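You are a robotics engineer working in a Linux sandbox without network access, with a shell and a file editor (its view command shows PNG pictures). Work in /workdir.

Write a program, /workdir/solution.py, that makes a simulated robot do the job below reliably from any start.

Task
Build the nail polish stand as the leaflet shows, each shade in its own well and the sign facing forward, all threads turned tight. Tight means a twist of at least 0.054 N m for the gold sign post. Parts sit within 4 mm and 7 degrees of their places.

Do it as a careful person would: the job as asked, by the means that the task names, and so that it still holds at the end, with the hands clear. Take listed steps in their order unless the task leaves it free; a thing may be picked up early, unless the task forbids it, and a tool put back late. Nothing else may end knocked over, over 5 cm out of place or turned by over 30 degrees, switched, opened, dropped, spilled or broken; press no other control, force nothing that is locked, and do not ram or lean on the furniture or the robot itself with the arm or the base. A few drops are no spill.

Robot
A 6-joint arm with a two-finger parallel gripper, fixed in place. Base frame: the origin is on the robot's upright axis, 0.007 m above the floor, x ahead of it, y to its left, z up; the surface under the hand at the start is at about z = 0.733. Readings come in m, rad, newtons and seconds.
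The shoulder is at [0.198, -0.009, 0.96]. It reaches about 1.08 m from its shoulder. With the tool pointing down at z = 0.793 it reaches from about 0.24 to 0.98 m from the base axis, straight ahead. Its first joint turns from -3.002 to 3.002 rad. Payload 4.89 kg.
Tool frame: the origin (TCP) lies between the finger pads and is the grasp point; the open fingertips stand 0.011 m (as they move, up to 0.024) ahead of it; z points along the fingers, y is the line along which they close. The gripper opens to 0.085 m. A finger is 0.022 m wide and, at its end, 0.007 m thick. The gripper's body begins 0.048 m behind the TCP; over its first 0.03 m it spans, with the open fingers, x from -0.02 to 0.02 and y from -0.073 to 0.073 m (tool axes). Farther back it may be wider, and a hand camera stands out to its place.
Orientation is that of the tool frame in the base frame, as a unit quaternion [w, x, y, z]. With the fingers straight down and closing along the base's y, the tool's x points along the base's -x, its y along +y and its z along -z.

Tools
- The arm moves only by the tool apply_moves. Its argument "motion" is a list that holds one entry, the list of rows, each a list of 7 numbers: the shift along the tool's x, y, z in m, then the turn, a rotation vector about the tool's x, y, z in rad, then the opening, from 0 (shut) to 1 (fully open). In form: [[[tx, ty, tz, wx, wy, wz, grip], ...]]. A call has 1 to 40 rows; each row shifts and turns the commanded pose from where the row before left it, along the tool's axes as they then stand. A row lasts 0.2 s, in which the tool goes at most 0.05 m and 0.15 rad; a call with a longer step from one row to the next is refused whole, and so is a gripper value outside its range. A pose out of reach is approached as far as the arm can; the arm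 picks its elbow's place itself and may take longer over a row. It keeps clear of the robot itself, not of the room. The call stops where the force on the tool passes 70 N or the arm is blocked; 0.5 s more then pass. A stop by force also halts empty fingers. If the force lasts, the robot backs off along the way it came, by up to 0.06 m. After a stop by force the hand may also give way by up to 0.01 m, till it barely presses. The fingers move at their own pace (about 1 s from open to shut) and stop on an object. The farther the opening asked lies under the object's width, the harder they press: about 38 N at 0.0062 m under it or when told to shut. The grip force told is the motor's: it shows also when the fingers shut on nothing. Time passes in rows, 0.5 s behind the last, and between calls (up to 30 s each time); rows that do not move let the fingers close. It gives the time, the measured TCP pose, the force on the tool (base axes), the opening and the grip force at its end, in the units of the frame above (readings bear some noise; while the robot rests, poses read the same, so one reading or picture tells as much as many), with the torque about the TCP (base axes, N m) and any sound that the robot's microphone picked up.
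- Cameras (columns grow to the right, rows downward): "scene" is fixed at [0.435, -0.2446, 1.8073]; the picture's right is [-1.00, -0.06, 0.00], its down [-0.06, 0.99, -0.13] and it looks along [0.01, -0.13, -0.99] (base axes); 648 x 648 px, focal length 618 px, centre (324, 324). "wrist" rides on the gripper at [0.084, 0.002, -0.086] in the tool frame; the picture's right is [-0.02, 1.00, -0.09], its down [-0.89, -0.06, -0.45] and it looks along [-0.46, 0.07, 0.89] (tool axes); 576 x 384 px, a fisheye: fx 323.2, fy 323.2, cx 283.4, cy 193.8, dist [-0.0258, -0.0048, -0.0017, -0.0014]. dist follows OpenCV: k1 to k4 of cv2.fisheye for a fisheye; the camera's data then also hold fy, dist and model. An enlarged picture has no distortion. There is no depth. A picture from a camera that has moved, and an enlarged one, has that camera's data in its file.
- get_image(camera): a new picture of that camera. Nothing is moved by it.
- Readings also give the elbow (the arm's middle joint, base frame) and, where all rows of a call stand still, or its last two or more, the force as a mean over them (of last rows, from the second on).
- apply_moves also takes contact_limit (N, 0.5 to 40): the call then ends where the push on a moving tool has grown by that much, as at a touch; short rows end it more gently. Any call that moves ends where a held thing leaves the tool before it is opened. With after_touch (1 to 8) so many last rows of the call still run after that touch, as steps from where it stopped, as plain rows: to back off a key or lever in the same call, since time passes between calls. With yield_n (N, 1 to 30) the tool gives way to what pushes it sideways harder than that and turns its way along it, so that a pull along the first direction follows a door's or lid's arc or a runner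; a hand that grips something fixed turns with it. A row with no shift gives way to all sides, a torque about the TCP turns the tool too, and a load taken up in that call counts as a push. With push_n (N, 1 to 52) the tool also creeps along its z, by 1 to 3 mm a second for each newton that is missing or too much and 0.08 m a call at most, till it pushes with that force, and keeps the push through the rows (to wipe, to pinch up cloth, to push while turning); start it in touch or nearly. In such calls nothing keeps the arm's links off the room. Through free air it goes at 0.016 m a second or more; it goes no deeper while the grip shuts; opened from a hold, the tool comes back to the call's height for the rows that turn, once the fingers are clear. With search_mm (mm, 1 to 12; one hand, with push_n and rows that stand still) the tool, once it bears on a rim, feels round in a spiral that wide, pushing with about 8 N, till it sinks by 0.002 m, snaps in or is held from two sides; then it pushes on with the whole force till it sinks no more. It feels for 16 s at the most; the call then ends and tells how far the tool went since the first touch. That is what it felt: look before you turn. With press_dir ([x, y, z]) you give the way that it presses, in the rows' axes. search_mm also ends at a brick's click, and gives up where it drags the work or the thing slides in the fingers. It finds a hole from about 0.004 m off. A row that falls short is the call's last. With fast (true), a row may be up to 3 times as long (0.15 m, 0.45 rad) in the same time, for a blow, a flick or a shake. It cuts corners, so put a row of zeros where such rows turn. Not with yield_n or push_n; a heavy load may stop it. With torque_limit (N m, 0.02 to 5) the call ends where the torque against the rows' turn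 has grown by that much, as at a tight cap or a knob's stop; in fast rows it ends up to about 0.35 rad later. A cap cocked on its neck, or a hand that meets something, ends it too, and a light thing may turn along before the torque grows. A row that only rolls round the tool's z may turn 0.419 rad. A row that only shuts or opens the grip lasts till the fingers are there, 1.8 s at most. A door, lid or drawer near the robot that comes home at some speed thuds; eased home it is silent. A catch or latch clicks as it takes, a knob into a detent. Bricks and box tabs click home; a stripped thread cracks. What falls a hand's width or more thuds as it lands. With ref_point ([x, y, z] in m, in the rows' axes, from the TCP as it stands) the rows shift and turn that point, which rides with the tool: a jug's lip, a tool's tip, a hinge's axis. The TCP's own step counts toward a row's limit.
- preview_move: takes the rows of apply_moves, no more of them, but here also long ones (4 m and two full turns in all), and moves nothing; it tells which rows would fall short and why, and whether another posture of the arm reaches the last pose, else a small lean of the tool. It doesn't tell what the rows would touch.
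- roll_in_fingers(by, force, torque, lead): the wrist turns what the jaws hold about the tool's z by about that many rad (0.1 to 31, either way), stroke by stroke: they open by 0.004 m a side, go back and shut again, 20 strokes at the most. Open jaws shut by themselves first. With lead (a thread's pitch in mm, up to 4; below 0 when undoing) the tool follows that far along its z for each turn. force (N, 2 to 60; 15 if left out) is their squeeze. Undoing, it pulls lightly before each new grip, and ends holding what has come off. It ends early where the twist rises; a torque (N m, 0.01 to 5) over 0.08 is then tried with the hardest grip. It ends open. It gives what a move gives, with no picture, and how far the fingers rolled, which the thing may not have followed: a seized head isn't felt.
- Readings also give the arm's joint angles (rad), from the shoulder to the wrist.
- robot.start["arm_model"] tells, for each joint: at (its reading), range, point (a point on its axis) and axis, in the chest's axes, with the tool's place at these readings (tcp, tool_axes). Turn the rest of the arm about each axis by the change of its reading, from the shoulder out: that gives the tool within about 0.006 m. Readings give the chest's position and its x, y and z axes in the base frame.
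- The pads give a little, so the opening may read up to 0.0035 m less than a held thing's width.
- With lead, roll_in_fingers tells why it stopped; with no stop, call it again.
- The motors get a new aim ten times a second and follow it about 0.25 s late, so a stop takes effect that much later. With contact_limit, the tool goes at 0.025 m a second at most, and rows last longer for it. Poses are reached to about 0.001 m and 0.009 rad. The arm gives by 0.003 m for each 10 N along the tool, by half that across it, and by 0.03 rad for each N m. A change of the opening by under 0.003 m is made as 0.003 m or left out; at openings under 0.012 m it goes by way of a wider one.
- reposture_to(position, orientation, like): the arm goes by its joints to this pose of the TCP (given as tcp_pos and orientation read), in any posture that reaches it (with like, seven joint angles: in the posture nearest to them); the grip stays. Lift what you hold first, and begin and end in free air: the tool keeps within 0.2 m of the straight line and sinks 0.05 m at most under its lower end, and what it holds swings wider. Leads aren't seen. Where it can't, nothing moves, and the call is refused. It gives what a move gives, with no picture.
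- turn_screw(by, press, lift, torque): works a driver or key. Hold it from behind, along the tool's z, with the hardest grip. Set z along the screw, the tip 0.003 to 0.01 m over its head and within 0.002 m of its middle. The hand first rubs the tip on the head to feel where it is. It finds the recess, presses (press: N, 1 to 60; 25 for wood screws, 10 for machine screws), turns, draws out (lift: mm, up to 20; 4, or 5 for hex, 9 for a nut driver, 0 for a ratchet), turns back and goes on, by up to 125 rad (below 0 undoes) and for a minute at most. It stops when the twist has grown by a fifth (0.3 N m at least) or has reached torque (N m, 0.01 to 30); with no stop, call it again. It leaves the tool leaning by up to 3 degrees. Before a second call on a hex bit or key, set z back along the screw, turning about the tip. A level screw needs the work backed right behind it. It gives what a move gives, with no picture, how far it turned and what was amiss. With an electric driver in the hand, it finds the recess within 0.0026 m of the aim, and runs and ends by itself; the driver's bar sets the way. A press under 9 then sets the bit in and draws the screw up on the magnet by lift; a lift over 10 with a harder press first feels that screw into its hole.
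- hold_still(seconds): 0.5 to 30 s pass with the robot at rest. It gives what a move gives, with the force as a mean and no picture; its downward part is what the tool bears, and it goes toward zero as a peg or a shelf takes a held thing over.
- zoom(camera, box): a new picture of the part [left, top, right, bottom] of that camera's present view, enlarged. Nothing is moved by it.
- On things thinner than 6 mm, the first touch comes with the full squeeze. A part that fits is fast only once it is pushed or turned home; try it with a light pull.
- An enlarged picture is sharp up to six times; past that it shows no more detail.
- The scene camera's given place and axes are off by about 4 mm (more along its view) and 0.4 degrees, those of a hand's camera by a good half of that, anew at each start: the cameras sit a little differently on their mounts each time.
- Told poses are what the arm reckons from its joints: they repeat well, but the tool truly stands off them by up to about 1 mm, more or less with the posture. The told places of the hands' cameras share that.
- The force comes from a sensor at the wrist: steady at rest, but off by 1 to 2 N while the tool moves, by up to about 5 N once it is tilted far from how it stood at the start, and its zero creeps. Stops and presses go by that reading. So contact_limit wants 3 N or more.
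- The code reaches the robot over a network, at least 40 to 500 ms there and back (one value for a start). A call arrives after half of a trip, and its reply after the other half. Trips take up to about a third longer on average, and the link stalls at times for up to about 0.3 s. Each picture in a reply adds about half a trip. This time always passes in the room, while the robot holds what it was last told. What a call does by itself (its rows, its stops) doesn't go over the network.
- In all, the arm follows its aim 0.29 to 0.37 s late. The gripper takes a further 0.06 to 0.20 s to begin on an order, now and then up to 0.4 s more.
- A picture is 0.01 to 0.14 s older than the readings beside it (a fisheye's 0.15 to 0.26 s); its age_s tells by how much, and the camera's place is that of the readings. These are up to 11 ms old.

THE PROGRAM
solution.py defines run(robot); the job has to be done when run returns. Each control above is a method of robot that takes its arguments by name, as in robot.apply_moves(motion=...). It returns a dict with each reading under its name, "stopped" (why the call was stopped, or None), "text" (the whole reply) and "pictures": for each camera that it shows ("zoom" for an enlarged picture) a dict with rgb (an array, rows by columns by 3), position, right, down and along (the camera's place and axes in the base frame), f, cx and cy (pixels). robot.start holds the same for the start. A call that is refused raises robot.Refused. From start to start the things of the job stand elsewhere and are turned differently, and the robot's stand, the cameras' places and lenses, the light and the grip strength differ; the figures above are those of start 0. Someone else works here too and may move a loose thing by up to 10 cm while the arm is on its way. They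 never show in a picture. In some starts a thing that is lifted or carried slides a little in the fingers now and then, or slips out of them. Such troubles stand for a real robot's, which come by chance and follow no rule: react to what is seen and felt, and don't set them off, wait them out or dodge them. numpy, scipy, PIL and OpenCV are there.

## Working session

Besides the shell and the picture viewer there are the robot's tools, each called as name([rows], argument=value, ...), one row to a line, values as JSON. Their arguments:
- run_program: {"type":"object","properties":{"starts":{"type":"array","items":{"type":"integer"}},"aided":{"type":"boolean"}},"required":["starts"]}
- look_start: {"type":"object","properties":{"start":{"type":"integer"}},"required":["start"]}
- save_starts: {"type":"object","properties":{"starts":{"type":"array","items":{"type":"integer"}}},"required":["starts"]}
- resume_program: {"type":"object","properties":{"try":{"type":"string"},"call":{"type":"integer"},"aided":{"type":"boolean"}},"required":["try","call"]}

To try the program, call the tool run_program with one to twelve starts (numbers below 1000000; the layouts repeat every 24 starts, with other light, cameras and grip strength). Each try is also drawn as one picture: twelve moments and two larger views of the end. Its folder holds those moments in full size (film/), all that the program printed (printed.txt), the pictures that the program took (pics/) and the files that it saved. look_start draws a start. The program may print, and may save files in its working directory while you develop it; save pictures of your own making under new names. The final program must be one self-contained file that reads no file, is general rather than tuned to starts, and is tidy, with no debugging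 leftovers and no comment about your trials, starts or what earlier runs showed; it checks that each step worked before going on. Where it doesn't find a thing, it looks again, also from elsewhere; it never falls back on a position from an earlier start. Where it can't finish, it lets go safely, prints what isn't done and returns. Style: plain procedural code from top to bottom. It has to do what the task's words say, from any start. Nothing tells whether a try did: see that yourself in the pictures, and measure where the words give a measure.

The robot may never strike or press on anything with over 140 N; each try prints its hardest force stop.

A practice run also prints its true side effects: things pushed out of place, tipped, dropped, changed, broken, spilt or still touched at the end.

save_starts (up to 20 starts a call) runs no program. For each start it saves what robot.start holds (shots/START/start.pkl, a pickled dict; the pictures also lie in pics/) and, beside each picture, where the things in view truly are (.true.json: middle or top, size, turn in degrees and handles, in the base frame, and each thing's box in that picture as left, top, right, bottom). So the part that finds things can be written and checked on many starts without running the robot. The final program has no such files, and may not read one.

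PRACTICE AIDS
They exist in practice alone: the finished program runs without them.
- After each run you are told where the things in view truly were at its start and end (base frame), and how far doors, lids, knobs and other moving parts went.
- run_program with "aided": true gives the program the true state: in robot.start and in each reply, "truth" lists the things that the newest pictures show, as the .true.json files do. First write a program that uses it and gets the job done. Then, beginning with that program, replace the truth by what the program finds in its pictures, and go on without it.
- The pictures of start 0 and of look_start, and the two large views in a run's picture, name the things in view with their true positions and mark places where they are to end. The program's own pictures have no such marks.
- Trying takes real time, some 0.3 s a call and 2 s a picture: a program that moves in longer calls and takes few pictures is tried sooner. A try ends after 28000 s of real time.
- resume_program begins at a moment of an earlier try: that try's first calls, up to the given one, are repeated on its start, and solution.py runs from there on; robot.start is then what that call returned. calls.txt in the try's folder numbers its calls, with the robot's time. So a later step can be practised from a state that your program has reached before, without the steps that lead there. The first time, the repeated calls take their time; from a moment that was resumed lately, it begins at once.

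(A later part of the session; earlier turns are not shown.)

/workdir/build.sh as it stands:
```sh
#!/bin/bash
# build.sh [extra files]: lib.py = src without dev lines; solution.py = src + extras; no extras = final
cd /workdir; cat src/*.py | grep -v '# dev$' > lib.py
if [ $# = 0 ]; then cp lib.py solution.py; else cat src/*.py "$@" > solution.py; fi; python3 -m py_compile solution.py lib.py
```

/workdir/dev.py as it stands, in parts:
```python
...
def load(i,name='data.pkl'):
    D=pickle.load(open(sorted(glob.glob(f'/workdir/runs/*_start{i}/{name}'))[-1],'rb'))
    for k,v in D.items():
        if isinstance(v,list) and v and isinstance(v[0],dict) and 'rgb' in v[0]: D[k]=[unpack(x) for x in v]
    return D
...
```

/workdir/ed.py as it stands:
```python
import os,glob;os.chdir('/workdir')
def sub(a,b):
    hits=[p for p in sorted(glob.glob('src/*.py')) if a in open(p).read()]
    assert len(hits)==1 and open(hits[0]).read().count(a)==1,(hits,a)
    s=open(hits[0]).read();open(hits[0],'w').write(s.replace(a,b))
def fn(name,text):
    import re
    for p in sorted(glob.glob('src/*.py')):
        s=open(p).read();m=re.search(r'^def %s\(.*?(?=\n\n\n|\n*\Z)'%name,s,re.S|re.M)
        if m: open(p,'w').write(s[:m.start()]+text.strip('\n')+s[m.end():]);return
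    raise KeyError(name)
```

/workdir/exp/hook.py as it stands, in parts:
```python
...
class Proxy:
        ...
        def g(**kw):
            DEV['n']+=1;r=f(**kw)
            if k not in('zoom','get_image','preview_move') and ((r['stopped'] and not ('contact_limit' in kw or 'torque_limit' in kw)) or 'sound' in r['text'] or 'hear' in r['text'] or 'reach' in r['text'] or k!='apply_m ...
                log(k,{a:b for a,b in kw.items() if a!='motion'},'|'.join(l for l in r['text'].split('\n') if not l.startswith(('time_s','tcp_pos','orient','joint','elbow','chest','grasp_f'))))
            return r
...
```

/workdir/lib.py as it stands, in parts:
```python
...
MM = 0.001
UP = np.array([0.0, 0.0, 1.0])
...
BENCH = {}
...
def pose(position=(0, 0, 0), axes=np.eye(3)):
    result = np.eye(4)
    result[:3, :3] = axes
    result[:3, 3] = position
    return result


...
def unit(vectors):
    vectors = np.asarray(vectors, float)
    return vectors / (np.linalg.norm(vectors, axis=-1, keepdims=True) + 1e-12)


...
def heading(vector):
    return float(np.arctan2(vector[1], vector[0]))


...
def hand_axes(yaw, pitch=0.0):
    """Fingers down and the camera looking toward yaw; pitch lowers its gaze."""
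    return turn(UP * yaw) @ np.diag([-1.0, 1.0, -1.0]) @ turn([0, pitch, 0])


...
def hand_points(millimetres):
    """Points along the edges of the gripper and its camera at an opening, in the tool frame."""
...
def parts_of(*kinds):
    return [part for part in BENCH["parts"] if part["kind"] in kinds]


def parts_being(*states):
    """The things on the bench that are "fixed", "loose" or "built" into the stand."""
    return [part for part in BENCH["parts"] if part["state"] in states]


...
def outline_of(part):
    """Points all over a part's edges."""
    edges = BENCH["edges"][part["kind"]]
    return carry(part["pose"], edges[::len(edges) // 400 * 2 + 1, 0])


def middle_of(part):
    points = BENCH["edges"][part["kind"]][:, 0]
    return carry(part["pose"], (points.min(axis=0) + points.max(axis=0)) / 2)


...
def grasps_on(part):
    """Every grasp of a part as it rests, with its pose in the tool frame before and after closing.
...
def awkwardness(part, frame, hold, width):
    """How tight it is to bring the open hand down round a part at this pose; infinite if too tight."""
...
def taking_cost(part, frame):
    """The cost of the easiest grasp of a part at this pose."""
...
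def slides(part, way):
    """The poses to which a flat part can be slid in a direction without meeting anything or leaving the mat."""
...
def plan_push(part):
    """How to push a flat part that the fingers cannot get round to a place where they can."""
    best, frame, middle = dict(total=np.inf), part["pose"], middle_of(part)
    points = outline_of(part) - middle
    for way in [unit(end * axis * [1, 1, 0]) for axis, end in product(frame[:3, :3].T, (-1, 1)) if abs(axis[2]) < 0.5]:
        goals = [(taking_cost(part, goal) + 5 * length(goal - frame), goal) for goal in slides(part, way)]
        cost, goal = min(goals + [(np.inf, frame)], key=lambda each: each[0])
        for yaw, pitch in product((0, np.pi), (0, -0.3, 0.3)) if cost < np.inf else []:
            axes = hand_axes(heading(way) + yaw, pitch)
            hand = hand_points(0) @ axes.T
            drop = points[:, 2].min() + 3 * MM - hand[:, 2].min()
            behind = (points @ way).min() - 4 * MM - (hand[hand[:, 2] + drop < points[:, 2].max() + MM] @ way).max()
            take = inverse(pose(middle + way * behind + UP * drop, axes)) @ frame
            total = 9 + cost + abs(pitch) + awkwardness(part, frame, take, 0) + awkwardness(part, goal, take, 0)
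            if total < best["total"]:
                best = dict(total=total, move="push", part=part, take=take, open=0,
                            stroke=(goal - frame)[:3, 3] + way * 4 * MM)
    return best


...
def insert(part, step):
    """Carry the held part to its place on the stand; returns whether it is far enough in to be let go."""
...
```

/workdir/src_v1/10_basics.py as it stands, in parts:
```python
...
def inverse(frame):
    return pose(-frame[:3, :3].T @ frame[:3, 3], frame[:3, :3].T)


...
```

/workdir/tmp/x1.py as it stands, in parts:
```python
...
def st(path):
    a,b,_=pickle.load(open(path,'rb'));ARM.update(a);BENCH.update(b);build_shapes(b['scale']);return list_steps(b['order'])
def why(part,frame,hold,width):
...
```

```bash
cd /workdir && cat src/65_travel.py && cat mock.py
```

```text
# ------------------------------------------------------- moving over the bench

def load_points(width=None):
    """Points on the hand and on what it holds, in the tool frame."""
    points = hand_points(round((ARM["width"] if width is None else width) / MM))
    if not ARM["held"]:
        return points
    return np.concatenate([points, outline_of(dict(ARM["held"], pose=ARM["hold"]))])


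def room(points, obstacles, enough=0.04):
    """The least distance from these points to the obstacles, counted up to enough."""
    frames, halves, _ = obstacles
    extents = np.einsum("nij,nj->ni", np.abs(frames[:, :3, :3]), halves) + enough
    low, high = frames[:, :3, 3] - extents, frames[:, :3, 3] + extents
    near = np.all((low < points.max(axis=0)) & (high > points.min(axis=0)), axis=1)
    if not near.any():
        return enough
    points = points[points[:, 2] < high[near, 2].max()]
    return min(enough, distances([column[near] for column in obstacles], points).min())


def arm_room(tool, obstacles):
    """How far the wrist and the forearm stay from the obstacles at a tool pose."""
    places = posture(tool)["places"]
    tubes = np.linspace([carry(tool, [0, 0, -0.2]), *places[:-1]], places, 14).reshape(-1, 3)
    return min(room(places[:3], obstacles, 0.1) - 0.068, room(tubes, obstacles, 0.08) - 0.047)


def skyline():
    """Height of the tallest loose part, wherever it may have been moved."""
    tops = [outline_of(part)[:, 2].max() for part in parts_being("loose") if part is not ARM["held"]]
    return max(tops + [BENCH["mat"][2, 3] + BENCH["unseen"]])


def above(tool, width=None):
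    """A pose raised until the hand and its load are over every loose part."""
    lowest = carry(tool, load_points(width))[:, 2].min()
    return drawn_in(shifted(tool, UP * max(0.03, skyline() + 0.02 - lowest)))


def is_clear(path, points, obstacles):
    """Whether the hand and the arm pass everything along a path; its slow ends may be tighter."""
    for before, after in zip(path, path[1:]):
        for frame in line(before, after, 0.015, 0.07):
            from_end = min(length((frame - end)[:2, 3]) + 0.1 * length((frame - end)[:3, 0])
                           for end in (path[0], path[-1]))
            wanted = min(0.02, 0.008 + 0.08 * from_end)
            if min(room(carry(frame, points), obstacles, wanted), arm_room(frame, obstacles)) < wanted:
                return False
    return True


def fly(target):
    """Go to a pose by the lowest way that clears everything; returns whether it was reached."""
    start, points, obstacles = ARM["aim"], load_points(), bodies(BENCH["parts"], ARM["held"])
    lowest = [carry(frame, points)[:, 2].min() for frame in (start, target)]
    distance = length((target - start)[:2, 3])
    far = distance > 0.03 or length(turn_vector(start[:3, :3].T @ target[:3, :3])) > 0.3
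    levels = (skyline() + 0.02 if far else min(lowest)) + np.arange(0, 0.3, 0.015)
    bows = (0, 0.035, -0.035, 0.07, -0.07) if ARM["held"] and distance > 0.15 else (0,)
    for level, bow in [*product(levels, bows), (levels[-1], 0)]:
        raised = [drawn_in(shifted(frame, UP * max(0, level - low)))
                  for frame, low in zip((start, target), lowest)]
        path = sweep(*raised, bow)
        if (not bow or all(map(reachable, path))) and is_clear(raised[:1] + path, points, obstacles):
            break
    if ARM["held"]: log("  level", round(level - BENCH["mat"][2, 3], 3), bow, len(path))  # dev
    reply = send(line(start, raised[0]) + path + line(raised[1], target), 4)
    if reply["stopped"] or length((ARM["tool"] - target)[:3, 3]) > 0.01: log("  FLY", reply["stopped"], six(inverse(target) @ ARM["tool"]), ARM["tool"][:3, 3])  # dev
    return not reply["stopped"] and length((ARM["tool"] - target)[:3, 3]) < 0.01


def look_at(target, yaw, pitch, distance):
    """Bring the camera to the nearest possible viewpoint; yaw counts from the mat's rear."""
    points, obstacles, floor = load_points(), bodies(BENCH["parts"], ARM["held"]), skyline() + 0.03
    yaw += heading(BENCH["mat"][:3, 1])
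    changes = [(turned, tipped) for turned in np.arange(-3, 3.1, 0.25)
               for tipped in np.arange(-0.8, 0.8, 0.1) if -0.5 < pitch + tipped < 0.45]
    for turned, tipped in sorted(changes, key=lambda change: 0.5 * abs(change[0]) + abs(change[1])):
        for farther in (0, 0.05, 0.1):
            tool = viewpoint(target, yaw + turned, pitch + tipped, distance + farther)
            hand = carry(tool, points)
            if (reachable(tool) and hand[:, 2].min() > floor and room(hand, obstacles) > 0.03
                    and carry(inverse(BENCH["mat"]), hand)[:, 1].max() < 0.36):
                return fly(tool)
    return False


def overviews(stations):
    """Wide pictures of places on the table, given as x, y, yaw and pitch."""
    return [shoot_window(np.array([0, -0.17]), 0.5) for x, y, yaw, pitch in stations
            if look_at(carry(BENCH["mat"], [x, y, 0]), yaw, pitch, 0.42)]


def stations_round(point):
    """Viewpoints from which one place is seen from all sides."""
    x, y, _ = carry(inverse(BENCH["mat"]), point)
    return [(x, y, yaw, pitch) for yaw, pitch in ((-2.2, 0), (-1.1, -0.2), (0, 0.2), (1.1, -0.2), (2.2, 0))]


def stations_all_over(turned):
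    """Viewpoints from which the whole table is seen from several sides."""
    xs = (0.4, 0.2, 0.0, -0.2, -0.38)
    passes = ((-0.13, 0, 0.15), (0.1, 0, -0.2), (-0.08, -1.4, -0.1), (0.12, -1.9, 0), (0.12, 1.9, 0),
              (-0.08, 1.4, -0.1))
    return [(x, y, turned + yaw, pitch) for index, (y, yaw, pitch) in enumerate(passes)
            for x in (xs[::-1] if index % 2 else xs)]


def close_views(part):
    """Pictures of a part from several sides."""
    return [shoot(outline_of(part), 0.02) for yaw in (-1.6, 0, 1.6)
            if look_at(middle_of(part), yaw, -0.05, 0.27)]
# mock.py start seed failrate : logic test of solution.py with stubbed perception
import sys,os;sys.path.insert(0,'/workdir')
from dev import *
import solution as s,copy
M='/workdir/tmp/m'+os.environ.get('M','');os.makedirs(M,exist_ok=True);os.chdir(M);os.system('rm -f *.txt *.pkl')
i,seed,rate=sys.argv[1],int(sys.argv[2]),float(sys.argv[3]);rng=np.random.default_rng(seed)
if os.path.exists(f'/workdir/data/bench{i}.pkl'): D=load(i);a,b=pickle.load(open(f'/workdir/data/bench{i}.pkl','rb'))
else:
    fs=[f for f in glob.glob(f'/workdir/runs/*_start{i}/state_*.pkl')];f=min(fs,key=lambda f:int(f.split('_')[-1][:-4]));a,b,_=pickle.load(open(f,'rb'));D=dict(start=pickle.load(open(f'/workdir/shots/{int(i)%24}/start.pkl','rb')))
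class R:
    class Refused(Exception): pass
    start=D['start'];T=s.pose(start['tcp_pos'],Rq(start['orientation']));w=.085;t=0;lost=False
    def rep(r,stop=None):
        q=Rot.from_matrix(r.T[:3,:3]).as_quat()
        return {'tcp_pos':r.T[:3,3].copy(),'orientation':[q[3],*q[:3]],'grip_width':r.w,'stopped':stop,'text':'','time_s':r.t,'wrist_force':[0,0,0],'ft_torque':[0,0,0.1*(stop=='torque')],'joint angles':[0]*7}
    def apply_moves(r,motion,**k):
        assert 1<=len(motion[0])<=40
        for row in motion[0][:3 if 'torque_limit' in k else 40]:
            assert s.length(row[:3])<=.05 and s.length(row[3:6])<=.15 and 0<=row[6]<=1,row
            r.T=r.T@s.pose(row[:3],s.turn(row[3:6]));r.t+=max(.2,s.length(row[:3])/.025*('contact_limit' in k))
            j=s.posture(r.T)
            if j['stretch']>.996 or abs(j['roll'])>3.0 or j['waist']<-1.95: s.log('LIMIT',j['stretch'],j['roll'],j['waist'])
            if row[6]>0: r.lost=False
            r.w=row[6]*.085 if row[6]>0 or r.lost else s.ARM['span']
        if row[6]==0 and rng.random()<rate: r.lost=True;r.w=0;return r.rep('the held thing left the tool')
        return r.rep('torque' if 'torque_limit' in k else None)
    def roll_in_fingers(r,**k): r.w=.021;r.t+=110;return r.rep('twist')
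    def hold_still(r,**k): return r.rep()
def shoot(m,h):
    T=s.ARM['tool'];return dict(n=0,tool=T,told=T@s.ARM['mount'],pose=s.camera_on(T),f=500,centre=np.array([288,288.]),rgb=np.ones((576,576,3),np.float32),hand=s.placed(s.gripper_solids(s.ARM['width']),T))
s.shoot_window=shoot
s.fit=lambda *a,**k:0.2 if rng.random()<rate else 0.9
gone=[];_f=s.forget
def forget(p): gone.append(p);_f(p)
s.forget=forget
def spot(kind,count,*a):
    out=[]
    for p in [p for p in gone if p['kind']==kind][-count:]:
        rests=s.resting_poses(kind)[:1 if kind=='rail' else 2];rest=rests[rng.integers(len(rests))]
        P=s.free_places(p,rest[:3,:3],rng.uniform(0,6.3,4))
        out.append(dict(kind=kind,name=kind,state='loose',match=.9,pose=P[rng.integers(len(P))] if P else p['pose']))
    return out
s.spot=spot
def fp():
    s.ARM.update({k:a[k] for k in('mount','lens')});s.BENCH.update(b);s.build_shapes(b['scale'])
    L=s.parts_of('leaflet')[0]
    if L['pose'][2,1]<.88: s.BENCH['back']=s.BENCH['back']@s.pose([0,.0025,0]);L['pose']=s.BENCH['back']@s.pose(axes=s.turn([np.arcsin(L['pose'][2,1])+.06,0,0]))
    if os.environ.get('VARY'):
        sc=rng.choice([.925,1.0]);dz=rng.uniform(-.01,.01)+.7575-(s.BENCH['mat'][2,3]-.016);sh=np.r_[rng.normal(size=2)*.004,dz];s.build_shapes(sc);print('scale',sc,'dz %.3f'%dz)
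        B=s.parts_of('bottle');names=rng.permutation([p['name'] for p in B])
        for p,n in zip(B,names): p['name']=str(n)
        for p in s.BENCH['parts']: p['pose']=s.shifted(p['pose'],sh+(np.r_[rng.normal(size=2)*.001,0] if p['state']=='loose' else 0)+s.UP*(sc-b['scale'])*.0158*(p['kind'] in('mat','plate')))
        s.BENCH['mat']=s.parts_of('mat')[0]['pose'];s.BENCH['back']=s.shifted(s.BENCH['back'],sh)
    return []
s.calibrate=lambda v:None;s.find_plate=fp;s.read_leaflet=lambda:b['order']
r=R();s.run(r);print('sim time',r.t,'calls',s.DEV['n']);os.system('grep -c "FIND AGAIN" log.txt; grep LIMIT log.txt | head -5; grep -A30 Traceback log.txt')
```

```bash
cd /workdir && export OMP_NUM_THREADS=1 OPENBLAS_NUM_THREADS=1 && ./build.sh exp/hook.py && time VARY=1 M=3 python3 mock.py 37 237 0 | tail -8; grep STEP tmp/m3/log.txt | cut -c1-150; ls tmp/m3 | head -20
```

```text
                   ~~~~~~~~^^^^^^
  File "/workdir/solution.py", line 1983, in build_in
    raise RuntimeError(f"the {step['name']} lies where the hand cannot take it")
RuntimeError: the rail lies where the hand cannot take it

scale 1.0 dz -0.006
Stopped: the rail lies where the hand cannot take it. Not done: middle rail, back rail, white bottle, grey bottle, brown bottle, black bottle, green bottle, teal bottle, blue bottle, purple bottle, red bottle, orange bottle, yellow bottle, pink bottle, sign, the closing check.
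sim time 472.9313830789947 calls 103
[30 91s] STEP left post 0 [298.2  96.6 -15.8] fit cost 0.00 total 0.00 spare 0.016  [0. 0. 1.]
[49 236s] STEP right post 0 [328.   22.  -15.8] fit cost 0.15 total 0.17 spare 0.016  [ 0. -0.  1.]
[72 388s] STEP left side 0 [208.5  43.4 -15.8] fit cost 0.00 total 0.23 spare 0.016  [ 0. -0.  1.]
[82 415s] STEP right side 0 [208.6  97.6 -15.8] fit cost 0.00 total 0.09 spare 0.016  [ 0. -0.  1.]
[92 444s] STEP front rail 0 [ 243.  -147.6  -15.6] fit cost 0.00 total 0.16 spare 0.016  [-0. -0.  1.]
log.txt
state_102.pkl
state_30.pkl
state_49.pkl
state_72.pkl
state_82.pkl
state_92.pkl
real	0m22.513s
user	0m22.136s
sys	0m0.276s
```

```bash
cd /workdir && cat src/40_shapes.py
```

```text
# -------------------------------------------------------------------- shapes
# The kit's proportions in mm; its true size is measured on the base plate. All
# frames have x to the right, y to the rear and z up, as the part is built in.

KIT = dict(
    mat_x=390.3, mat_y=165.0, mat_shift=-29.7, mat_h=12.7, leaf_x=222.0, leaf_y=170.0, leaf_shift=-102.0,
    plate_x=120.0, plate_y=84.6, plate_h=15.8, slot_x=98.1, slot_y=-10.4, slot_w=3.5, slot_l=50.7, slot_h=11.6,
    stud_x=60.0, stud_y=73.1, stud_r=2.45, stud_h=11.1,
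    post_r=6.95, post_h=156.2, pin_r=3.9, pin_h=177.0,
    side_w=2.85, tongue_l=49.9, tongue_h=12.1, step_l=46.0, step_h=32.0, first_h=23.7,
    tab_l=7.85, tab_h=16.0,
    rail_x=112.0, rail_y=19.9, rail_h=17.6, well_pitch=44.0, well_r=13.45, well_h=13.2, eye_w=3.75, eye_l=8.8,
    body_r=12.5, body_h=31.4, neck_h=39.7, cap_r=7.25, cap_h=42.8, top_r=6.95, top_h=73.0,
    sign_x=94.8, sign_h=54.8, sign_back=-7.3, sign_front=-12.0, socket_r=7.8, socket_h=25.6,
    bore_r=4.4)
ROUND = ("post", "bottle")


def slab_edges(outline, low, high, axes=(0, 1, 2), hole=False):
    """Edge samples (point, tangent, both face normals) of an extruded outline.

    The outline runs anticlockwise; of a hole only the upper rim is kept."""
    outline, rows = np.array(outline, float), []
    for before, start, end in zip(np.roll(outline, 1, 0), outline, np.roll(outline, -1, 0)):
        came, goes = unit(start - before), unit(end - start)
        wall = np.array([goes[1], -goes[0], 0]) * (-1 if hole else 1)
        count = max(3, round(length(end - start) / 3.5))
        for share in (np.arange(count) + 0.5) / count:
            for height, face in [(high, UP)] if hole else [(high, UP), (low, -UP)]:
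                rows.append([[*(start + share * (end - start)), height], [*goes, 0], wall, face])
        if not hole and came[0] * goes[1] - came[1] * goes[0] > 0:
            count = max(3, round((high - low) / 3.5))
            for share in (np.arange(count) + 0.75) / (count + 0.5):
                rows.append([[*start, low + share * (high - low)], UP, wall, [came[1], -came[0], 0]])
    return np.array(rows, float)[:, :, np.argsort(axes)]


def lathe_edges(profile, middle=(0, 0)):
    """Edge samples of a turned shape whose (radius, height) profile runs upward."""
    profile, rows = np.array(profile, float), []
    slopes = unit(np.diff(profile, axis=0))
    normals = slopes[:, ::-1] * [1, -1]

    def spun(pair, angle):
        return [pair[0] * np.cos(angle), pair[0] * np.sin(angle), pair[1]]

    for start, end, slope, normal in zip(profile, profile[1:], slopes, normals):
        count = round(abs(end[1] - start[1]) / 3.5) if normal[0] > 0 else 0
        for share in (np.arange(count) + 0.5) / max(count, 1):
            for angle in np.arange(32) * np.pi / 16:
                rows.append([spun(start + share * (end - start), angle), spun(slope, angle),
                             spun(normal, angle - np.pi / 32), spun(normal, angle + np.pi / 32)])
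    for ring, below, above in zip(profile[1:], normals, normals[1:]):
        for angle in np.linspace(0, 2 * np.pi, max(10, round(2.2 * ring[0])), endpoint=False):
            rows.append([spun(ring, angle), spun([1, 0], angle + np.pi / 2),
                         spun(below, angle), spun(above, angle)])
    rows = np.array(rows)
    rows[:, 0, :2] += middle
    return rows


def oblong(half_x, half_y, x=0.0, y=0.0):
    return np.array([[-1, -1], [1, -1], [1, 1], [-1, 1]]) * [half_x, half_y] + [x, y]


def block(half_x, half_y, low, high, x=0.0, y=0.0):
    """A solid box as middle, half sizes and a flag that it is not round."""
    return [x, y, (low + high) / 2, half_x, half_y, (high - low) / 2, 0]


def drum(radius, low, high, x=0.0, y=0.0):
    return [x, y, (low + high) / 2, radius, radius, (high - low) / 2, 1]


def mat_shape(k):
    """The mat in the frame of the plate on it, with its holders and the table under it."""
    top, table = -k["plate_h"], -k["plate_h"] - k["mat_h"]
    solids = [block(k["mat_x"], k["mat_y"], table, top, 0, k["mat_shift"]), block(900, 600, table - 60, table)]
    solids += [block(46, 3.1, top, top + 8, 224.5, y + edge) for y in (49.5, 104.5) for edge in (-6.9, 6.9)]
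    solids += [drum(2.5, top, top + 12, x, y) for x, y in ((-311, 100.5), (-191, 100.5), (349.5, 104.5), (349.5, 49.5))]
    return [slab_edges(oblong(k["mat_x"], k["mat_y"], 0, k["mat_shift"]), table, top)], solids


def leaflet_shape(k):
    """The propped up leaflet: x along its foot and y up its page, from under its view from above."""
    return ([slab_edges(oblong(k["leaf_x"], k["leaf_y"], k["leaf_shift"], k["leaf_y"]), -2, 0)],
            [block(k["leaf_x"], k["leaf_y"], -80, 0, k["leaf_shift"], k["leaf_y"])])


def plate_shape(k):
    edges = [slab_edges(oblong(k["plate_x"], k["plate_y"]), -k["plate_h"], 0)]
    solids = [block(k["plate_x"], k["plate_y"], -k["plate_h"], 0)]
    radius, height = k["stud_r"], k["stud_h"]
    for end in (-1, 1):
        slot = oblong(k["slot_w"], k["slot_l"], end * k["slot_x"], k["slot_y"])
        stud = (end * k["stud_x"], k["stud_y"])
        edges += [slab_edges(slot, 0, 0, hole=True),
                  lathe_edges([(radius, 0), (radius, height - 0.6), (radius - 0.6, height),
                               (0, height)], stud)]
        solids.append(drum(radius, 0, height, *stud))
    return edges, solids


def post_shape(k):
    profile = [(0, 0), (k["post_r"], 0), (k["post_r"], k["post_h"]), (k["pin_r"], k["post_h"])]
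    pin = [(k["pin_r"], k["post_h"]), (k["pin_r"], k["pin_h"] - 3), (k["pin_r"] - 1.5, k["pin_h"]),
           (0, k["pin_h"])]
    return ([lathe_edges(profile), lathe_edges(pin)],
            [drum(k["post_r"], 0, k["post_h"]), drum(k["pin_r"], k["post_h"], k["pin_h"] - 1)])


def side_shape(k):
    half, foot = k["step_l"] / 2, k["tongue_h"]
    outline = [(-3 * half, foot), (-k["tongue_l"], foot), (-k["tongue_l"], 0), (k["tongue_l"], 0),
               (k["tongue_l"], foot), (3 * half, foot)]
    solids = [block(k["side_w"], k["tongue_l"], 0, foot + 2)]
    for row in (2, 1, 0):
        y, z = (row - 1) * k["step_l"], k["first_h"] + row * k["step_h"]
        outline += [(y + half, z), (y + k["tab_l"], z), (y + k["tab_l"], z + k["tab_h"]),
                    (y - k["tab_l"], z + k["tab_h"]), (y - k["tab_l"], z), (y - half, z)]
        solids += [block(k["side_w"], half, foot, z, 0, y),
                   block(k["side_w"], k["tab_l"], z - 2, z + k["tab_h"], 0, y)]
    return [slab_edges(outline, -k["side_w"], k["side_w"], axes=(1, 2, 0))], solids


def rail_shape(k):
    top, radius = k["rail_h"], k["well_r"]
    edges = [slab_edges(oblong(k["rail_x"], k["rail_y"]), 0, top)]
    edges += [slab_edges(oblong(k["eye_w"], k["eye_l"], end * k["slot_x"]), 0, top, hole=True)
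              for end in (-1, 1)]
    edges += [lathe_edges([(radius + 1, top), (radius, top), (radius, top - 1)],
                          ((column - 1.5) * k["well_pitch"], 0)) for column in range(4)]
    return edges, [block(k["rail_x"], k["rail_y"], 0, top)]


def bottle_shape(k):
    """The cap's edges count twice, since they show more surely than those of the glass."""
    body, shoulder, neck = k["body_r"], k["body_h"], k["neck_h"]
    glass = [(0, 0), (body - 1.5, 0), (body, 1.8), (body, shoulder),
             (body - 1.6, 0.45 * shoulder + 0.55 * neck), (k["cap_r"], neck)]
    crease = [(body, shoulder - 1), (body, shoulder), (body - 1, shoulder)]
    cap = [(0, k["cap_h"]), (k["cap_r"], k["cap_h"]), (k["top_r"], k["top_h"] - 1.3),
           (k["top_r"] - 1.2, k["top_h"]), (0, k["top_h"])]
    return ([lathe_edges(profile) for profile in (glass, crease, cap, cap)],
            [drum(body, 1, shoulder + 1), drum(k["top_r"] + 0.3, shoulder, k["top_h"] - 0.6)])


def sign_shape(k):
    depth, y = (k["sign_back"] - k["sign_front"]) / 2, (k["sign_back"] + k["sign_front"]) / 2
    edges = [slab_edges(oblong(k["sign_x"], depth, 0, y), 0, k["sign_h"])]
    solids = [block(k["sign_x"], depth, 0, k["sign_h"], 0, y)]
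    for x in (-k["stud_x"], k["stud_x"]):
        edges.append(lathe_edges([(0, 0), (k["socket_r"], 0), (k["socket_r"], k["socket_h"]),
                                  (k["bore_r"], k["socket_h"]), (k["bore_r"], 0)], (x, 0)))
        solids.append(drum(k["socket_r"], 0, k["socket_h"], x))
    return edges, solids


def in_metres(solids, scale=1.0):
    return np.array(solids, float) * ([scale * MM] * 6 + [1])


def build_shapes(scale):
    """Edge samples and solids of every kind of part, at the kit's true size."""
    makers = dict(mat=mat_shape, leaflet=leaflet_shape, plate=plate_shape, post=post_shape,
                  side=side_shape, rail=rail_shape, bottle=bottle_shape, sign=sign_shape)
    BENCH.update(scale=scale, edges={}, solids={})
    for kind, maker in makers.items():
        edges, solids = maker(KIT)
        BENCH["edges"][kind] = np.concatenate(edges) * np.array([scale * MM, 1, 1, 1])[:, None]
        BENCH["solids"][kind] = in_metres(solids, scale)


def size(name):
    return KIT[name] * BENCH["scale"] * MM


def fingertip(width):
    """How far the fingertips stand ahead of the TCP at this opening."""
    return np.sqrt(0.0575 ** 2 - (width / 2 - 0.0057) ** 2) - 0.033


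def gripper_solids(width):
    """The gripper as boxes in the tool frame; the pads come first."""
    gap, tip = width / 2 / MM, fingertip(width) / MM
    elbow = 62 + 0.26 * gap
    solids = [block(11, 3.4, tip - 38, tip, 0, hand * (gap + 3.4)) for hand in (-1, 1)]
    for hand in (-1, 1):
        solids += [block(7.5, 3.2, tip - 38, tip - 6, 0, hand * (gap + 9.8)),
                   block(14, 7, tip - 50, tip - 37, 0, hand * (gap + 8)),
                   block(14, 15, tip - 58, tip - 43, 0, hand * (gap + 17))]
        for share in (0.3, 0.65, 1.0):
            inner, outer = gap + 3 + share * (4 - gap), gap + 32 + share * (elbow - gap - 32)
            low = tip - 58 - 38 * share
            solids.append(block(19.5, (outer - inner) / 2, low - 8 * share, low + 14, 0,
                                hand * (outer + inner) / 2))
    solids += [block(14, 22, -90, -49), block(20, 43, -106, -72), drum(39, -240, -104)]
    return in_metres(solids)


@lru_cache(maxsize=None)
def hand_points(millimetres):
    """Points along the edges of the gripper and its camera at an opening, in the tool frame."""
    x, y, z = ARM["mount"][:3, 3] / MM
    extras = in_metres([block(12, 19, -124, -85, -43), block(20, 22, z - 36, z + 6, x, y),
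                        block(18, 8, -130, -106, 55)])
    points = []
    for solid in np.concatenate([gripper_solids(millimetres * MM), extras]):
        spacing = 4 * MM + 0.07 * abs(solid[2])
        ticks = [np.linspace(-1, 1, 2 + int(2 * half / spacing)) for half in solid[3:6]]
        lattice = np.stack(np.meshgrid(*ticks), axis=-1).reshape(-1, 3)
        lattice = lattice[(np.abs(lattice) == 1).sum(axis=1) > 1]
        if solid[6]:
            lattice[:, :2] = unit(lattice[:, :2])
        points.append(solid[:3] + lattice * solid[3:6])
    return np.concatenate(points)


def placed(solids, frame):
    """Solids as frames, half sizes and round flags in the frame's parent."""
    frames = np.repeat(frame[None], len(solids), axis=0)
    frames[:, :3, 3] = carry(frame, solids[:, :3])
    return frames, solids[:, 3:6], solids[:, 6] > 0


def parts_of(*kinds):
    return [part for part in BENCH["parts"] if part["kind"] in kinds]


def parts_being(*states):
    """The things on the bench that are "fixed", "loose" or "built" into the stand."""
    return [part for part in BENCH["parts"] if part["state"] in states]


def body_of(part):
    return placed(BENCH["solids"][part["kind"]], part["pose"])


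def outline_of(part):
    """Points all over a part's edges."""
    edges = BENCH["edges"][part["kind"]]
    return carry(part["pose"], edges[::len(edges) // 400 * 2 + 1, 0])


def middle_of(part):
    points = BENCH["edges"][part["kind"]][:, 0]
    return carry(part["pose"], (points.min(axis=0) + points.max(axis=0)) / 2)


def joined(tables):
    return tuple(np.concatenate(column) for column in zip(*tables))


def bodies(parts, but=None):
    """The solids of all these parts but one."""
    return joined([body_of(part) for part in parts if part is not but]) or None


def within(body, points):
    """Points in the frame of each solid: an array of solids by points by 3."""
    return (points[None] - body[0][:, None, :3, 3]) @ body[0][:, :3, :3]


def distances(body, points):
    """Signed distance of each point to the nearest solid."""
    local = within(body, points)
    over = np.abs(local) - body[1][:, None]
    over[body[2], :, 0] = np.linalg.norm(local[body[2], :, :2], axis=-1) - body[1][body[2], :1]
    over[body[2], :, 1] = -1.0
    return (np.linalg.norm(np.maximum(over, 0), axis=-1) + np.minimum(over.max(axis=-1), 0)).min(axis=0)


def hidden(body, points, eye, swell):
    """Whether solids, grown by swell, lie between each point and the eye."""
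    half = (body[1] + swell)[:, None]
    start = within(body, points)
    ray = within(body, eye[None]) - start + 1e-9
    one, other = (-half - start) / ray, (half - start) / ray
    enter, leave = np.minimum(one, other).max(axis=-1), np.maximum(one, other).min(axis=-1)
    square = (ray[..., :2] ** 2).sum(axis=-1)
    nearest = -(start[..., :2] * ray[..., :2]).sum(axis=-1) / square
    chord = nearest ** 2 - ((start[..., :2] ** 2).sum(axis=-1) - half[..., 0] ** 2) / square
    chord = np.where(body[2][:, None], np.sqrt(np.maximum(chord, 0)), np.inf)
    enter, leave = np.maximum(enter, nearest - chord), np.minimum(leave, nearest + chord)
    return (np.maximum(enter, 0) < np.minimum(leave, 0.9)).any(axis=0)
```

```bash
cd /workdir && export OMP_NUM_THREADS=1 OPENBLAS_NUM_THREADS=1 && cat tmp/x1.py | head -40; cat exp/hook.py | head -60
```

```text
import sys;sys.path.insert(0,'/workdir')
from dev import *
import lib;from lib import *
import collections
def st(path):
    a,b,_=pickle.load(open(path,'rb'));ARM.update(a);BENCH.update(b);build_shapes(b['scale']);return list_steps(b['order'])
def why(part,frame,hold,width):
    tool=frame@inverse(hold)
    if tool[2,2]>-.45: return 'flat',0
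    if not(reachable(tool) and reachable(shifted(tool,UP*.07))): j=posture(shifted(tool,UP*.07));return 'reach'+('S' if j['stretch']>.99 else 'W' if j['waist']<-1.83 else 'R' if j['radius']<.27 else 'K' if j['skew']>.9 else 'r'),0
    hand=carry(tool,hand_points(round(width/MM)));floors=parts_of('mat','plate')
    r=room(hand,bodies([dict(part,pose=frame)]),.004)
    if r<.0007: return 'self',r
    r=room(hand,bodies(floors),.004)
    if r<.0007: return 'floor',r
    others=bodies(parts_of('leaflet',*STOCK),part)
    g=[min(room(hand+way_in(tool)*r,others,.015) for r in(0,.015,.04)),room(hand,bodies(parts_of('leaflet')))-1e-6,arm_room(tool,joined([others,bodies(floors)]))-.005]
    if min(g)<.0015: return ['others','leaf','arm'][int(np.argmin(g))],min(g)
    return 'ok',awkwardness(part,frame,hold,width)
if __name__=='__main__':
  steps=st('runs/026_start36/state_483.pkl');p=parts_of('sign')[0];print(p['pose'],inverse(BENCH['plate']['pose'])@BENCH['back'])
  C=collections.Counter()
  for g in grasps_on(p):
    w=[why(p,p['pose'],g['take'],g['across']+s) for s in(.016,)][0];C[w[0]]+=1
    T=p['pose']@inverse(g['take'])
    if w[0] not in('flat','reach'): print(w,round(g['cost'],2),T[:3,2],T[:3,0],round(posture(T)['stretch'],3))
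  print(C)


# ---- dev only
import pickle, time, os, glob, traceback, copy
np.set_printoptions(suppress=True,linewidth=200,precision=4)
T0=time.time();DEV=dict(n=0,nv=0,log=None)
def log(*a):
    if DEV['log'] is None: DEV['log']=open('log.txt','a')
    print('[%d %.0fs]'%(DEV['n'],ARM['reply']['time_s']),*a,file=DEV['log'],flush=True)
class Proxy:
    def __init__(s,r): s.r=r;s.start=r.start;s.Refused=r.Refused
    def __getattr__(s,k):
        f=getattr(s.r,k)
        def g(**kw):
            DEV['n']+=1;r=f(**kw)
            if k not in('zoom','get_image','preview_move') and ((r['stopped'] and not ('contact_limit' in kw or 'torque_limit' in kw)) or 'sound' in r['text'] or 'hear' in r['text'] or 'reach' in r['text'] or k!='apply_moves' or 'search_mm' in kw):
                log(k,{a:b for a,b in kw.items() if a!='motion'},'|'.join(l for l in r['text'].split('\n') if not l.startswith(('time_s','tcp_pos','orient','joint','elbow','chest','grasp_f'))))
            return r
        return g
def pack(v):
    v=dict(v);v['rgb']=cv2.imencode('.jpg',v['rgb'].astype(np.uint8),[cv2.IMWRITE_JPEG_QUALITY,98,cv2.IMWRITE_JPEG_SAMPLING_FACTOR,cv2.IMWRITE_JPEG_SAMPLING_FACTOR_444])[1];return v
def state(): return ({k:v for k,v in ARM.items() if k!='robot'},{k:v for k,v in BENCH.items() if k not in('edges','solids')})
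def save(tag):
    log('SAVE',tag,'real %.0f cpu %.0f'%(time.time()-T0,time.process_time()));pickle.dump(state()+(dict(DEV,log=None),),open('state_%d.pkl'%DEV['n'],'wb'))
def restore(robot,path):
    a,b,d=pickle.load(open(path,'rb'));ARM.update(a);BENCH.update(b);DEV.update(d);ARM['robot']=robot;build_shapes(BENCH['scale']);note(robot.start)
_sw=shoot_window
def shoot_window(m,h):
    v=_sw(m,h);os.makedirs('views',exist_ok=True)
    pickle.dump(dict(pack(v),parts=copy.deepcopy(BENCH.get('parts')),scale=BENCH['scale']),open('views/%d.pkl'%DEV['n'],'wb'));v['n']=DEV['n'];return v
def loc(p): return (carry(inverse(BENCH['plate']['pose']),p['pose'][:3,3])*1000).round(1)
def six(F): return np.r_[(F[:3,3]*1000).round(2),(turn_vector(F[:3,:3])*1000).round(1)]
def dev_steps(steps): return steps
def dev_seated(part,step): pass
```

```bash
cd /workdir && ls shots/13/pics; ls runs | tail -12
```

```text
000_scene.json
000_scene.png
000_scene.true.json
000_wrist.json
000_wrist.png
000_wrist.true.json
031_start26
031_start34
031_start53
031_start60
032_start35
032_start37
032_start38
032_start42
032_start43
032_start44
032_start45
033_start38
```

```bash
cd /workdir && export OMP_NUM_THREADS=1 OPENBLAS_NUM_THREADS=1 && cat > tmp/a1.py <<'E'
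import sys;sys.path.insert(0,'/workdir/tmp')
from x1 import *
np.set_printoptions(suppress=True,precision=3,linewidth=200)
steps=st('tmp/m3/state_102.pkl')
P=inverse(BENCH['plate']['pose'])
for p in parts_being('loose'):
    if p['kind']!='bottle': print(p['kind'],(P@p['pose'])[:3,3]*1000,np.degrees(heading((P@p['pose'])[:3,0])),p['pose'][:3,3])
for part in [p for p in parts_of('rail') if p['state']=='loose']:
    print('rail',(P@part['pose'])[:3,3]*1000)
    print(collections.Counter(why(part,part['pose'],g['take'],g['across']+.005)[0] for g in grasps_on(part)))
    print(sorted([round(why(part,part['pose'],g['take'],g['across']+.005)[1]*1000,1) for g in grasps_on(part) if why(part,part['pose'],g['take'],g['across']+.005)[0]=='others'])[-10:])
    frame,middle=part['pose'],middle_of(part);points=outline_of(part)-middle
    for way in [unit(end * axis * [1, 1, 0]) for axis, end in product(frame[:3, :3].T, (-1, 1)) if abs(axis[2]) < 0.5]:
        goals=list(slides(part,way));print(' way',P[:3,:3]@way,[round(taking_cost(part,g),2) for g in goals])
        for yaw, pitch in product((0, np.pi), (0, -0.3, 0.3)):
            axes = hand_axes(heading(way) + yaw, pitch)
            hand = hand_points(0) @ axes.T
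            drop = points[:, 2].min() + 3 * MM - hand[:, 2].min()
            behind = (points @ way).min() - 4 * MM - (hand[hand[:, 2] + drop < points[:, 2].max() + MM] @ way).max()
            take = inverse(pose(middle + way * behind + UP * drop, axes)) @ frame
            print('   ',round(yaw,1),pitch,why(part,frame,take,0),why(part,goals[-1],take,0) if goals else '')
E
python3 tmp/a1.py
```

```text
rail [256.244 -68.498 -15.632] 2.0152399679763637 [ 0.101 -0.453  0.751]
rail [255.546 -19.968 -15.779] -177.55350864859776 [ 0.098 -0.501  0.751]
sign [-208.877  158.189  -28.5  ] -167.6890080038529 [ 0.545 -0.719  0.738]
rail [256.244 -68.498 -15.632]
Counter({'reachW': 96, 'others': 94, 'self': 10, 'floor': 10})
[np.float64(-6.6), np.float64(-6.4), np.float64(-6.4), np.float64(-6.4), np.float64(-6.4), np.float64(-6.4), np.float64(-6.4), np.float64(-6.4), np.float64(-6.4), np.float64(-6.4)]
 way [-0.999 -0.035  0.   ] [inf, inf]
    0 0 ('reachW', 0) ('reachW', 0)
    0 -0.3 ('reachW', 0) ('reachW', 0)
    0 0.3 ('reachW', 0) ('reachW', 0)
    3.1 0 ('reachW', 0) ('reachW', 0)
    3.1 -0.3 ('reachW', 0) ('reachW', 0)
    3.1 0.3 ('reachW', 0) ('reachW', 0)
 way [ 0.999  0.035 -0.   ] [inf, inf, inf, inf, inf, np.float64(2.12), np.float64(2.19), np.float64(2.19), np.float64(1.73)]
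    0 0 ('floor', np.float64(-0.0019096296557105097)) ('ok', np.float64(0.02246794806312162))
    0 -0.3 ('floor', np.float64(-0.0034216006643309482)) ('ok', np.float64(0.1163018918935464))
    0 0.3 ('floor', np.float64(-0.004668580924459931)) ('reachW', 0)
    3.1 0 ('floor', np.float64(-0.0019096296557104958)) ('ok', np.float64(0.02698336580996189))
    3.1 -0.3 ('floor', np.float64(-0.004668580924459889)) ('reachW', 0)
    3.1 0.3 ('floor', np.float64(-0.0034216006643310037)) ('ok', np.float64(0.10968233119091036))
 way [ 0.035 -0.999  0.   ] [np.float64(0.41), np.float64(0.03), np.float64(0.02), np.float64(0.02), np.float64(0.04), np.float64(0.08), np.float64(0.12), np.float64(0.15), np.float64(0.19)]
    0 0 ('reachr', 0) ('ok', np.float64(0.4265495349194226))
    0 -0.3 ('reachr', 0) ('reachr', 0)
    0 0.3 ('others', np.float64(-0.008564561954844221)) ('reachW', 0)
    3.1 0 ('others', np.float64(-0.008453308500707728)) ('ok', np.float64(0.0390630136880342))
    3.1 -0.3 ('others', np.float64(-0.00856456195484411)) ('reachW', 0)
    3.1 0.3 ('others', np.float64(-0.007686968842666657)) ('ok', np.float64(0.013272617400078514))
 way [-0.035  0.999 -0.   ] []
    0 0 ('ok', np.float64(0.0002869272050976626)) 
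    0 -0.3 ('reachW', 0) 
    0 0.3 ('ok', np.float64(0.012784320678929238)) 
    3.1 0 ('ok', np.float64(0.3883399302854598)) 
    3.1 -0.3 ('reachr', 0) 
    3.1 0.3 ('reachW', 0) 
rail [255.546 -19.968 -15.779]
Counter({'others': 107, 'reachW': 82, 'self': 10, 'floor': 10, 'arm': 1})
[np.float64(-6.4), np.float64(-6.4), np.float64(-6.4), np.float64(-6.4), np.float64(-6.4), np.float64(-6.4), np.float64(-6.4), np.float64(-6.4), np.float64(-6.4), np.float64(-6.4)]
 way [ 0.999  0.043 -0.   ] [inf, inf, inf, inf, inf, np.float64(1.87), np.float64(2.0), np.float64(1.64), np.float64(1.3)]
    0 0 ('floor', np.float64(-0.0026186139082049614)) ('ok', np.float64(0.02239267686054203))
    0 -0.3 ('floor', np.float64(-0.004130141655290534)) ('others', np.float64(0.0007060238750060847))
    0 0.3 ('floor', np.float64(-0.005376756340695385)) ('ok', np.float64(0.1041161864368921))
    3.1 0 ('floor', np.float64(-0.0026186139082049614)) ('ok', np.float64(0.027065987004571804))
    3.1 -0.3 ('floor', np.float64(-0.005376756340695385)) ('ok', np.float64(0.11908950771415883))
    3.1 0.3 ('floor', np.float64(-0.004130141655290534)) ('ok', np.float64(0.11041595528719961))
 way [-0.999 -0.043  0.   ] [inf, inf]
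    0 0 ('reachW', 0) ('reachW', 0)
    0 -0.3 ('reachW', 0) ('reachW', 0)
    0 0.3 ('ok', np.float64(0.11953436073957795)) ('ok', np.float64(0.11883763994694983))
    3.1 0 ('reachW', 0) ('reachW', 0)
    3.1 -0.3 ('ok', np.float64(0.10282588336726883)) ('ok', np.float64(0.10477491492171044))
    3.1 0.3 ('reachW', 0) ('reachW', 0)
 way [-0.043  0.999 -0.   ] [np.float64(0.41), np.float64(0.04), np.float64(0.65), np.float64(0.9), np.float64(0.9), np.float64(0.02), np.float64(0.02), np.float64(0.02), np.float64(0.9)]
    0 0 ('others', np.float64(-0.008746691502689587)) ('floor', np.float64(-0.0030012627370063064))
    0 -0.3 ('others', np.float64(-0.0079803518444984)) ('floor', np.float64(0.00013735344353615767))
    0 0.3 ('others', np.float64(-0.008271178953136251)) ('floor', np.float64(-0.0030214103533037547))
    3.1 0 ('reachr', 0) ('reachr', 0)
    3.1 -0.3 ('reachr', 0) ('reachr', 0)
    3.1 0.3 ('others', np.float64(-0.0079803518444984)) ('reachr', 0)
 way [ 0.043 -0.999  0.   ] []
    0 0 ('reachr', 0) 
    0 -0.3 ('reachr', 0) 
    0 0.3 ('reachr', 0) 
    3.1 0 ('ok', np.float64(0.0001954562874842411)) 
    3.1 -0.3 ('ok', np.float64(0.014672832150316312)) 
    3.1 0.3 ('ok', np.float64(0.010890504832702869)) 
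```

View /workdir/shots/13/pics/000_scene.png

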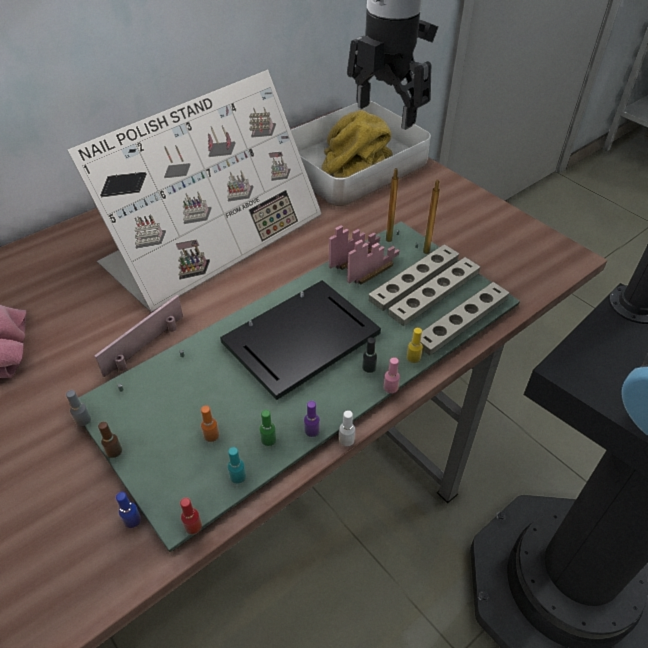

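```bash
cd /workdir && export OMP_NUM_THREADS=1 OPENBLAS_NUM_THREADS=1 && cat > tmp/q100.py <<'E'
from ed import *
sub('''        for yaw, pitch in product((0, np.pi), (0, -0.3, 0.3)) if cost < np.inf else []:
            axes = hand_axes(heading(way) + yaw, pitch)
            hand = hand_points(0) @ axes.T
            drop = points[:, 2].min() + 3 * MM - hand[:, 2].min()
            behind = (points @ way).min() - 4 * MM - (hand[hand[:, 2] + drop < points[:, 2].max() + MM] @ way).max()
            take = inverse(pose(middle + way * behind + UP * drop, axes)) @ frame
            total = 9 + cost + abs(pitch) + awkwardness(part, frame, take, 0) + awkwardness(part, goal, take, 0)
''','''        poses = product(np.arange(4) * np.pi / 2, (0, -0.3, 0.3), (bottom + 3 * MM, top - 4.5 * MM))
        for yaw, pitch, height in poses if cost < np.inf else []:
            axes = hand_axes(heading(way) + yaw, pitch)
            hand = hand_points(0) @ axes.T
            drop = height - hand[:, 2].min()
            behind = (points @ way).min() - 4 * MM - (hand[hand[:, 2] + drop < top + MM] @ way).max()
            take = inverse(pose(middle + way * behind + UP * drop, axes)) @ frame
            total = 9 + cost + abs(pitch) + 20 * (height - bottom)
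            total += awkwardness(part, frame, take, 0) + awkwardness(part, goal, take, 0)
''')
sub('''    points = outline_of(part) - middle
    for way in''','''    points = outline_of(part) - middle
    bottom, top = points[:, 2].min(), points[:, 2].max()
    for way in''')
E
PYTHONPATH=. python3 tmp/q100.py && ./build.sh exp/hook.py && for s in 237 137 337 437 537; do VARY=1 M=3 python3 mock.py 37 $s 0 | tail -3 | tr '\n' ' '; echo; grep "STEP.*rail" tmp/m3/log.txt | cut -c1-110; grep worked tmp/m3/log.txt; done
```

```text
scale 1.0 dz -0.006 The stand is built. sim time 902.6544531402905 calls 268 
[92 444s] STEP front rail 0 [ 243.  -147.6  -15.6] fit cost 0.00 total 0.16 spare 0.016  [-0. -0.  1.]
[102 469s] STEP middle rail 0 [256.2 -68.5 -15.6] push cost 0.00 total 11.54 spare 0.000  [0. 0. 1.]
[112 508s] STEP middle rail 1 [255.5 -20.  -15.8] fit cost 0.90 total 1.02 spare 0.016  [-0. -0.  1.]
[122 533s] STEP back rail 0 [350.2 -65.2 -15.6] fit cost 0.30 total 0.54 spare 0.016  [0. 0. 1.]
[105 483s]   worked [0, 0, 0] None [-0.0939  0.0049  0.    ]
scale 0.925 dz -0.002 The stand is built. sim time 888.9425701292034 calls 268 
[92 440s] STEP front rail 0 [ 245.7 -145.6  -14.4] fit cost 0.00 total 0.16 spare 0.016  [-0. -0.  1.]
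[102 465s] STEP middle rail 0 [254.6 -20.1 -14.6] push cost 0.00 total 10.90 spare 0.000  [-0. -0.  1.]
[112 503s] STEP middle rail 1 [257.6 -68.7 -14.4] fit cost 0.91 total 1.33 spare 0.016  [0. 0. 1.]
[122 527s] STEP back rail 0 [338.5 -16.5 -14.6] fit cost 0.15 total 0.28 spare 0.016  [-0. -0.  1.]
[105 480s]   worked [0, 0, 0] None [-0.0839  0.0037  0.    ]
scale 0.925 dz -0.002 The stand is built. sim time 889.4589701292231 calls 268 
[92 440s] STEP front rail 0 [ 242.2 -145.5  -14.4] fit cost 0.00 total 0.15 spare 0.016  [-0. -0.  1.]
[102 465s] STEP middle rail 0 [255.2 -18.5 -14.6] push cost 0.00 total 10.85 spare 0.000  [-0. -0.  1.]
[112 504s] STEP middle rail 1 [256.8 -69.5 -14.4] fit cost 0.91 total 1.31 spare 0.016  [0. 0. 1.]
[122 528s] STEP back rail 0 [339.2 -14.9 -14.6] fit cost 0.15 total 0.28 spare 0.016  [-0. -0.  1.]
[105 481s]   worked [0, 0, 0] None [-0.0839  0.0037  0.    ]
scale 1.0 dz 0.008 The stand is built. sim time 901.6604237983873 calls 268 
[92 444s] STEP front rail 0 [ 241.2 -147.8  -15.6] fit cost 0.00 total 0.17 spare 0.016  [-0. -0.  1.]
[102 469s] STEP middle rail 0 [256.5 -68.2 -15.6] push cost 0.00 total 11.51 spare 0.000  [0. 0. 1.]
[112 508s] STEP middle rail 1 [253.8 -19.6 -15.8] fit cost 0.90 total 1.01 spare 0.016  [-0. -0.  1.]
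[122 533s] STEP back rail 0 [350.4 -64.9 -15.6] fit cost 0.89 total 1.20 spare 0.016  [0. 0. 1.]
[105 483s]   worked [0, 0, 0] None [-0.0939  0.0049  0.    ]
scale 0.925 dz 0.009 The stand is built. sim time 889.4589701292088 calls 268 
[92 441s] STEP front rail 0 [ 243.4 -147.3  -14.4] fit cost 0.00 total 0.15 spare 0.016  [-0. -0.  1.]
[102 466s] STEP middle rail 0 [255.2 -20.6 -14.6] push cost 0.00 total 10.88 spare 0.000  [-0. -0.  1.]
[112 504s] STEP middle rail 1 [257.3 -68.8 -14.4] fit cost 0.91 total 1.32 spare 0.016  [0. 0. 1.]
[122 528s] STEP back rail 0 [339.1 -17.  -14.6] fit cost 0.15 total 0.28 spare 0.016  [-0. -0.  1.]
[105 481s]   worked [0, 0, 0] None [-0.0839  0.0037  0.    ]
```

save_starts(starts=[61,85,37])

```text
shots/61: start.pkl, pics/000_scene.true.json, pics/000_wrist.true.json
shots/85: start.pkl, pics/000_scene.true.json, pics/000_wrist.true.json
shots/37: start.pkl, pics/000_scene.true.json, pics/000_wrist.true.json
```

```bash
cd /workdir && python3 - <<'E'
import json
for s in (13,37,61,85):
    T=json.load(open(f'shots/{s}/pics/000_scene.true.json'))
    L=T if isinstance(T,list) else T.get('things',T)
    for t in L:
        if 'rail' in str(t.get('name')): print(s,{k:v for k,v in t.items() if k!='box'})
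E
```

```text
13 {'name': 'cream bottle rail', 'centre': [0.117, -0.376, 0.765], 'size': [0.208, 0.037, 0.017], 'yaw': -4.0, 'tilt': 0, 'foot_top_z': [0.756, 0.773]}
13 {'name': 'cream bottle rail', 'centre': [0.097, -0.452, 0.765], 'size': [0.208, 0.037, 0.017], 'yaw': -3.0, 'tilt': 0, 'foot_top_z': [0.756, 0.773]}
13 {'name': 'cream bottle rail', 'centre': [0.095, -0.502, 0.765], 'size': [0.208, 0.037, 0.017], 'yaw': -3.0, 'tilt': 0, 'foot_top_z': [0.756, 0.773]}
37 {'name': 'cream bottle rail', 'centre': [0.117, -0.376, 0.765], 'size': [0.208, 0.037, 0.017], 'yaw': -4.0, 'tilt': 0, 'foot_top_z': [0.756, 0.773]}
37 {'name': 'cream bottle rail', 'centre': [0.097, -0.452, 0.765], 'size': [0.208, 0.037, 0.017], 'yaw': -3.0, 'tilt': 0, 'foot_top_z': [0.756, 0.773]}
37 {'name': 'cream bottle rail', 'centre': [0.095, -0.502, 0.765], 'size': [0.208, 0.037, 0.017], 'yaw': -3.0, 'tilt': 0, 'foot_top_z': [0.756, 0.773]}
61 {'name': 'cream bottle rail', 'centre': [0.117, -0.376, 0.765], 'size': [0.208, 0.037, 0.017], 'yaw': -4.0, 'tilt': 0, 'foot_top_z': [0.756, 0.773]}
61 {'name': 'cream bottle rail', 'centre': [0.097, -0.452, 0.765], 'size': [0.208, 0.037, 0.017], 'yaw': -3.0, 'tilt': 0, 'foot_top_z': [0.756, 0.773]}
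61 {'name': 'cream bottle rail', 'centre': [0.095, -0.502, 0.765], 'size': [0.208, 0.037, 0.017], 'yaw': -3.0, 'tilt': 0, 'foot_top_z': [0.756, 0.773]}
85 {'name': 'cream bottle rail', 'centre': [0.117, -0.376, 0.765], 'size': [0.208, 0.037, 0.017], 'yaw': -4.0, 'tilt': 0, 'foot_top_z': [0.756, 0.773]}
85 {'name': 'cream bottle rail', 'centre': [0.097, -0.452, 0.765], 'size': [0.208, 0.037, 0.017], 'yaw': -3.0, 'tilt': 0, 'foot_top_z': [0.756, 0.773]}
85 {'name': 'cream bottle rail', 'centre': [0.095, -0.502, 0.765], 'size': [0.208, 0.037, 0.017], 'yaw': -3.0, 'tilt': 0, 'foot_top_z': [0.756, 0.773]}
```

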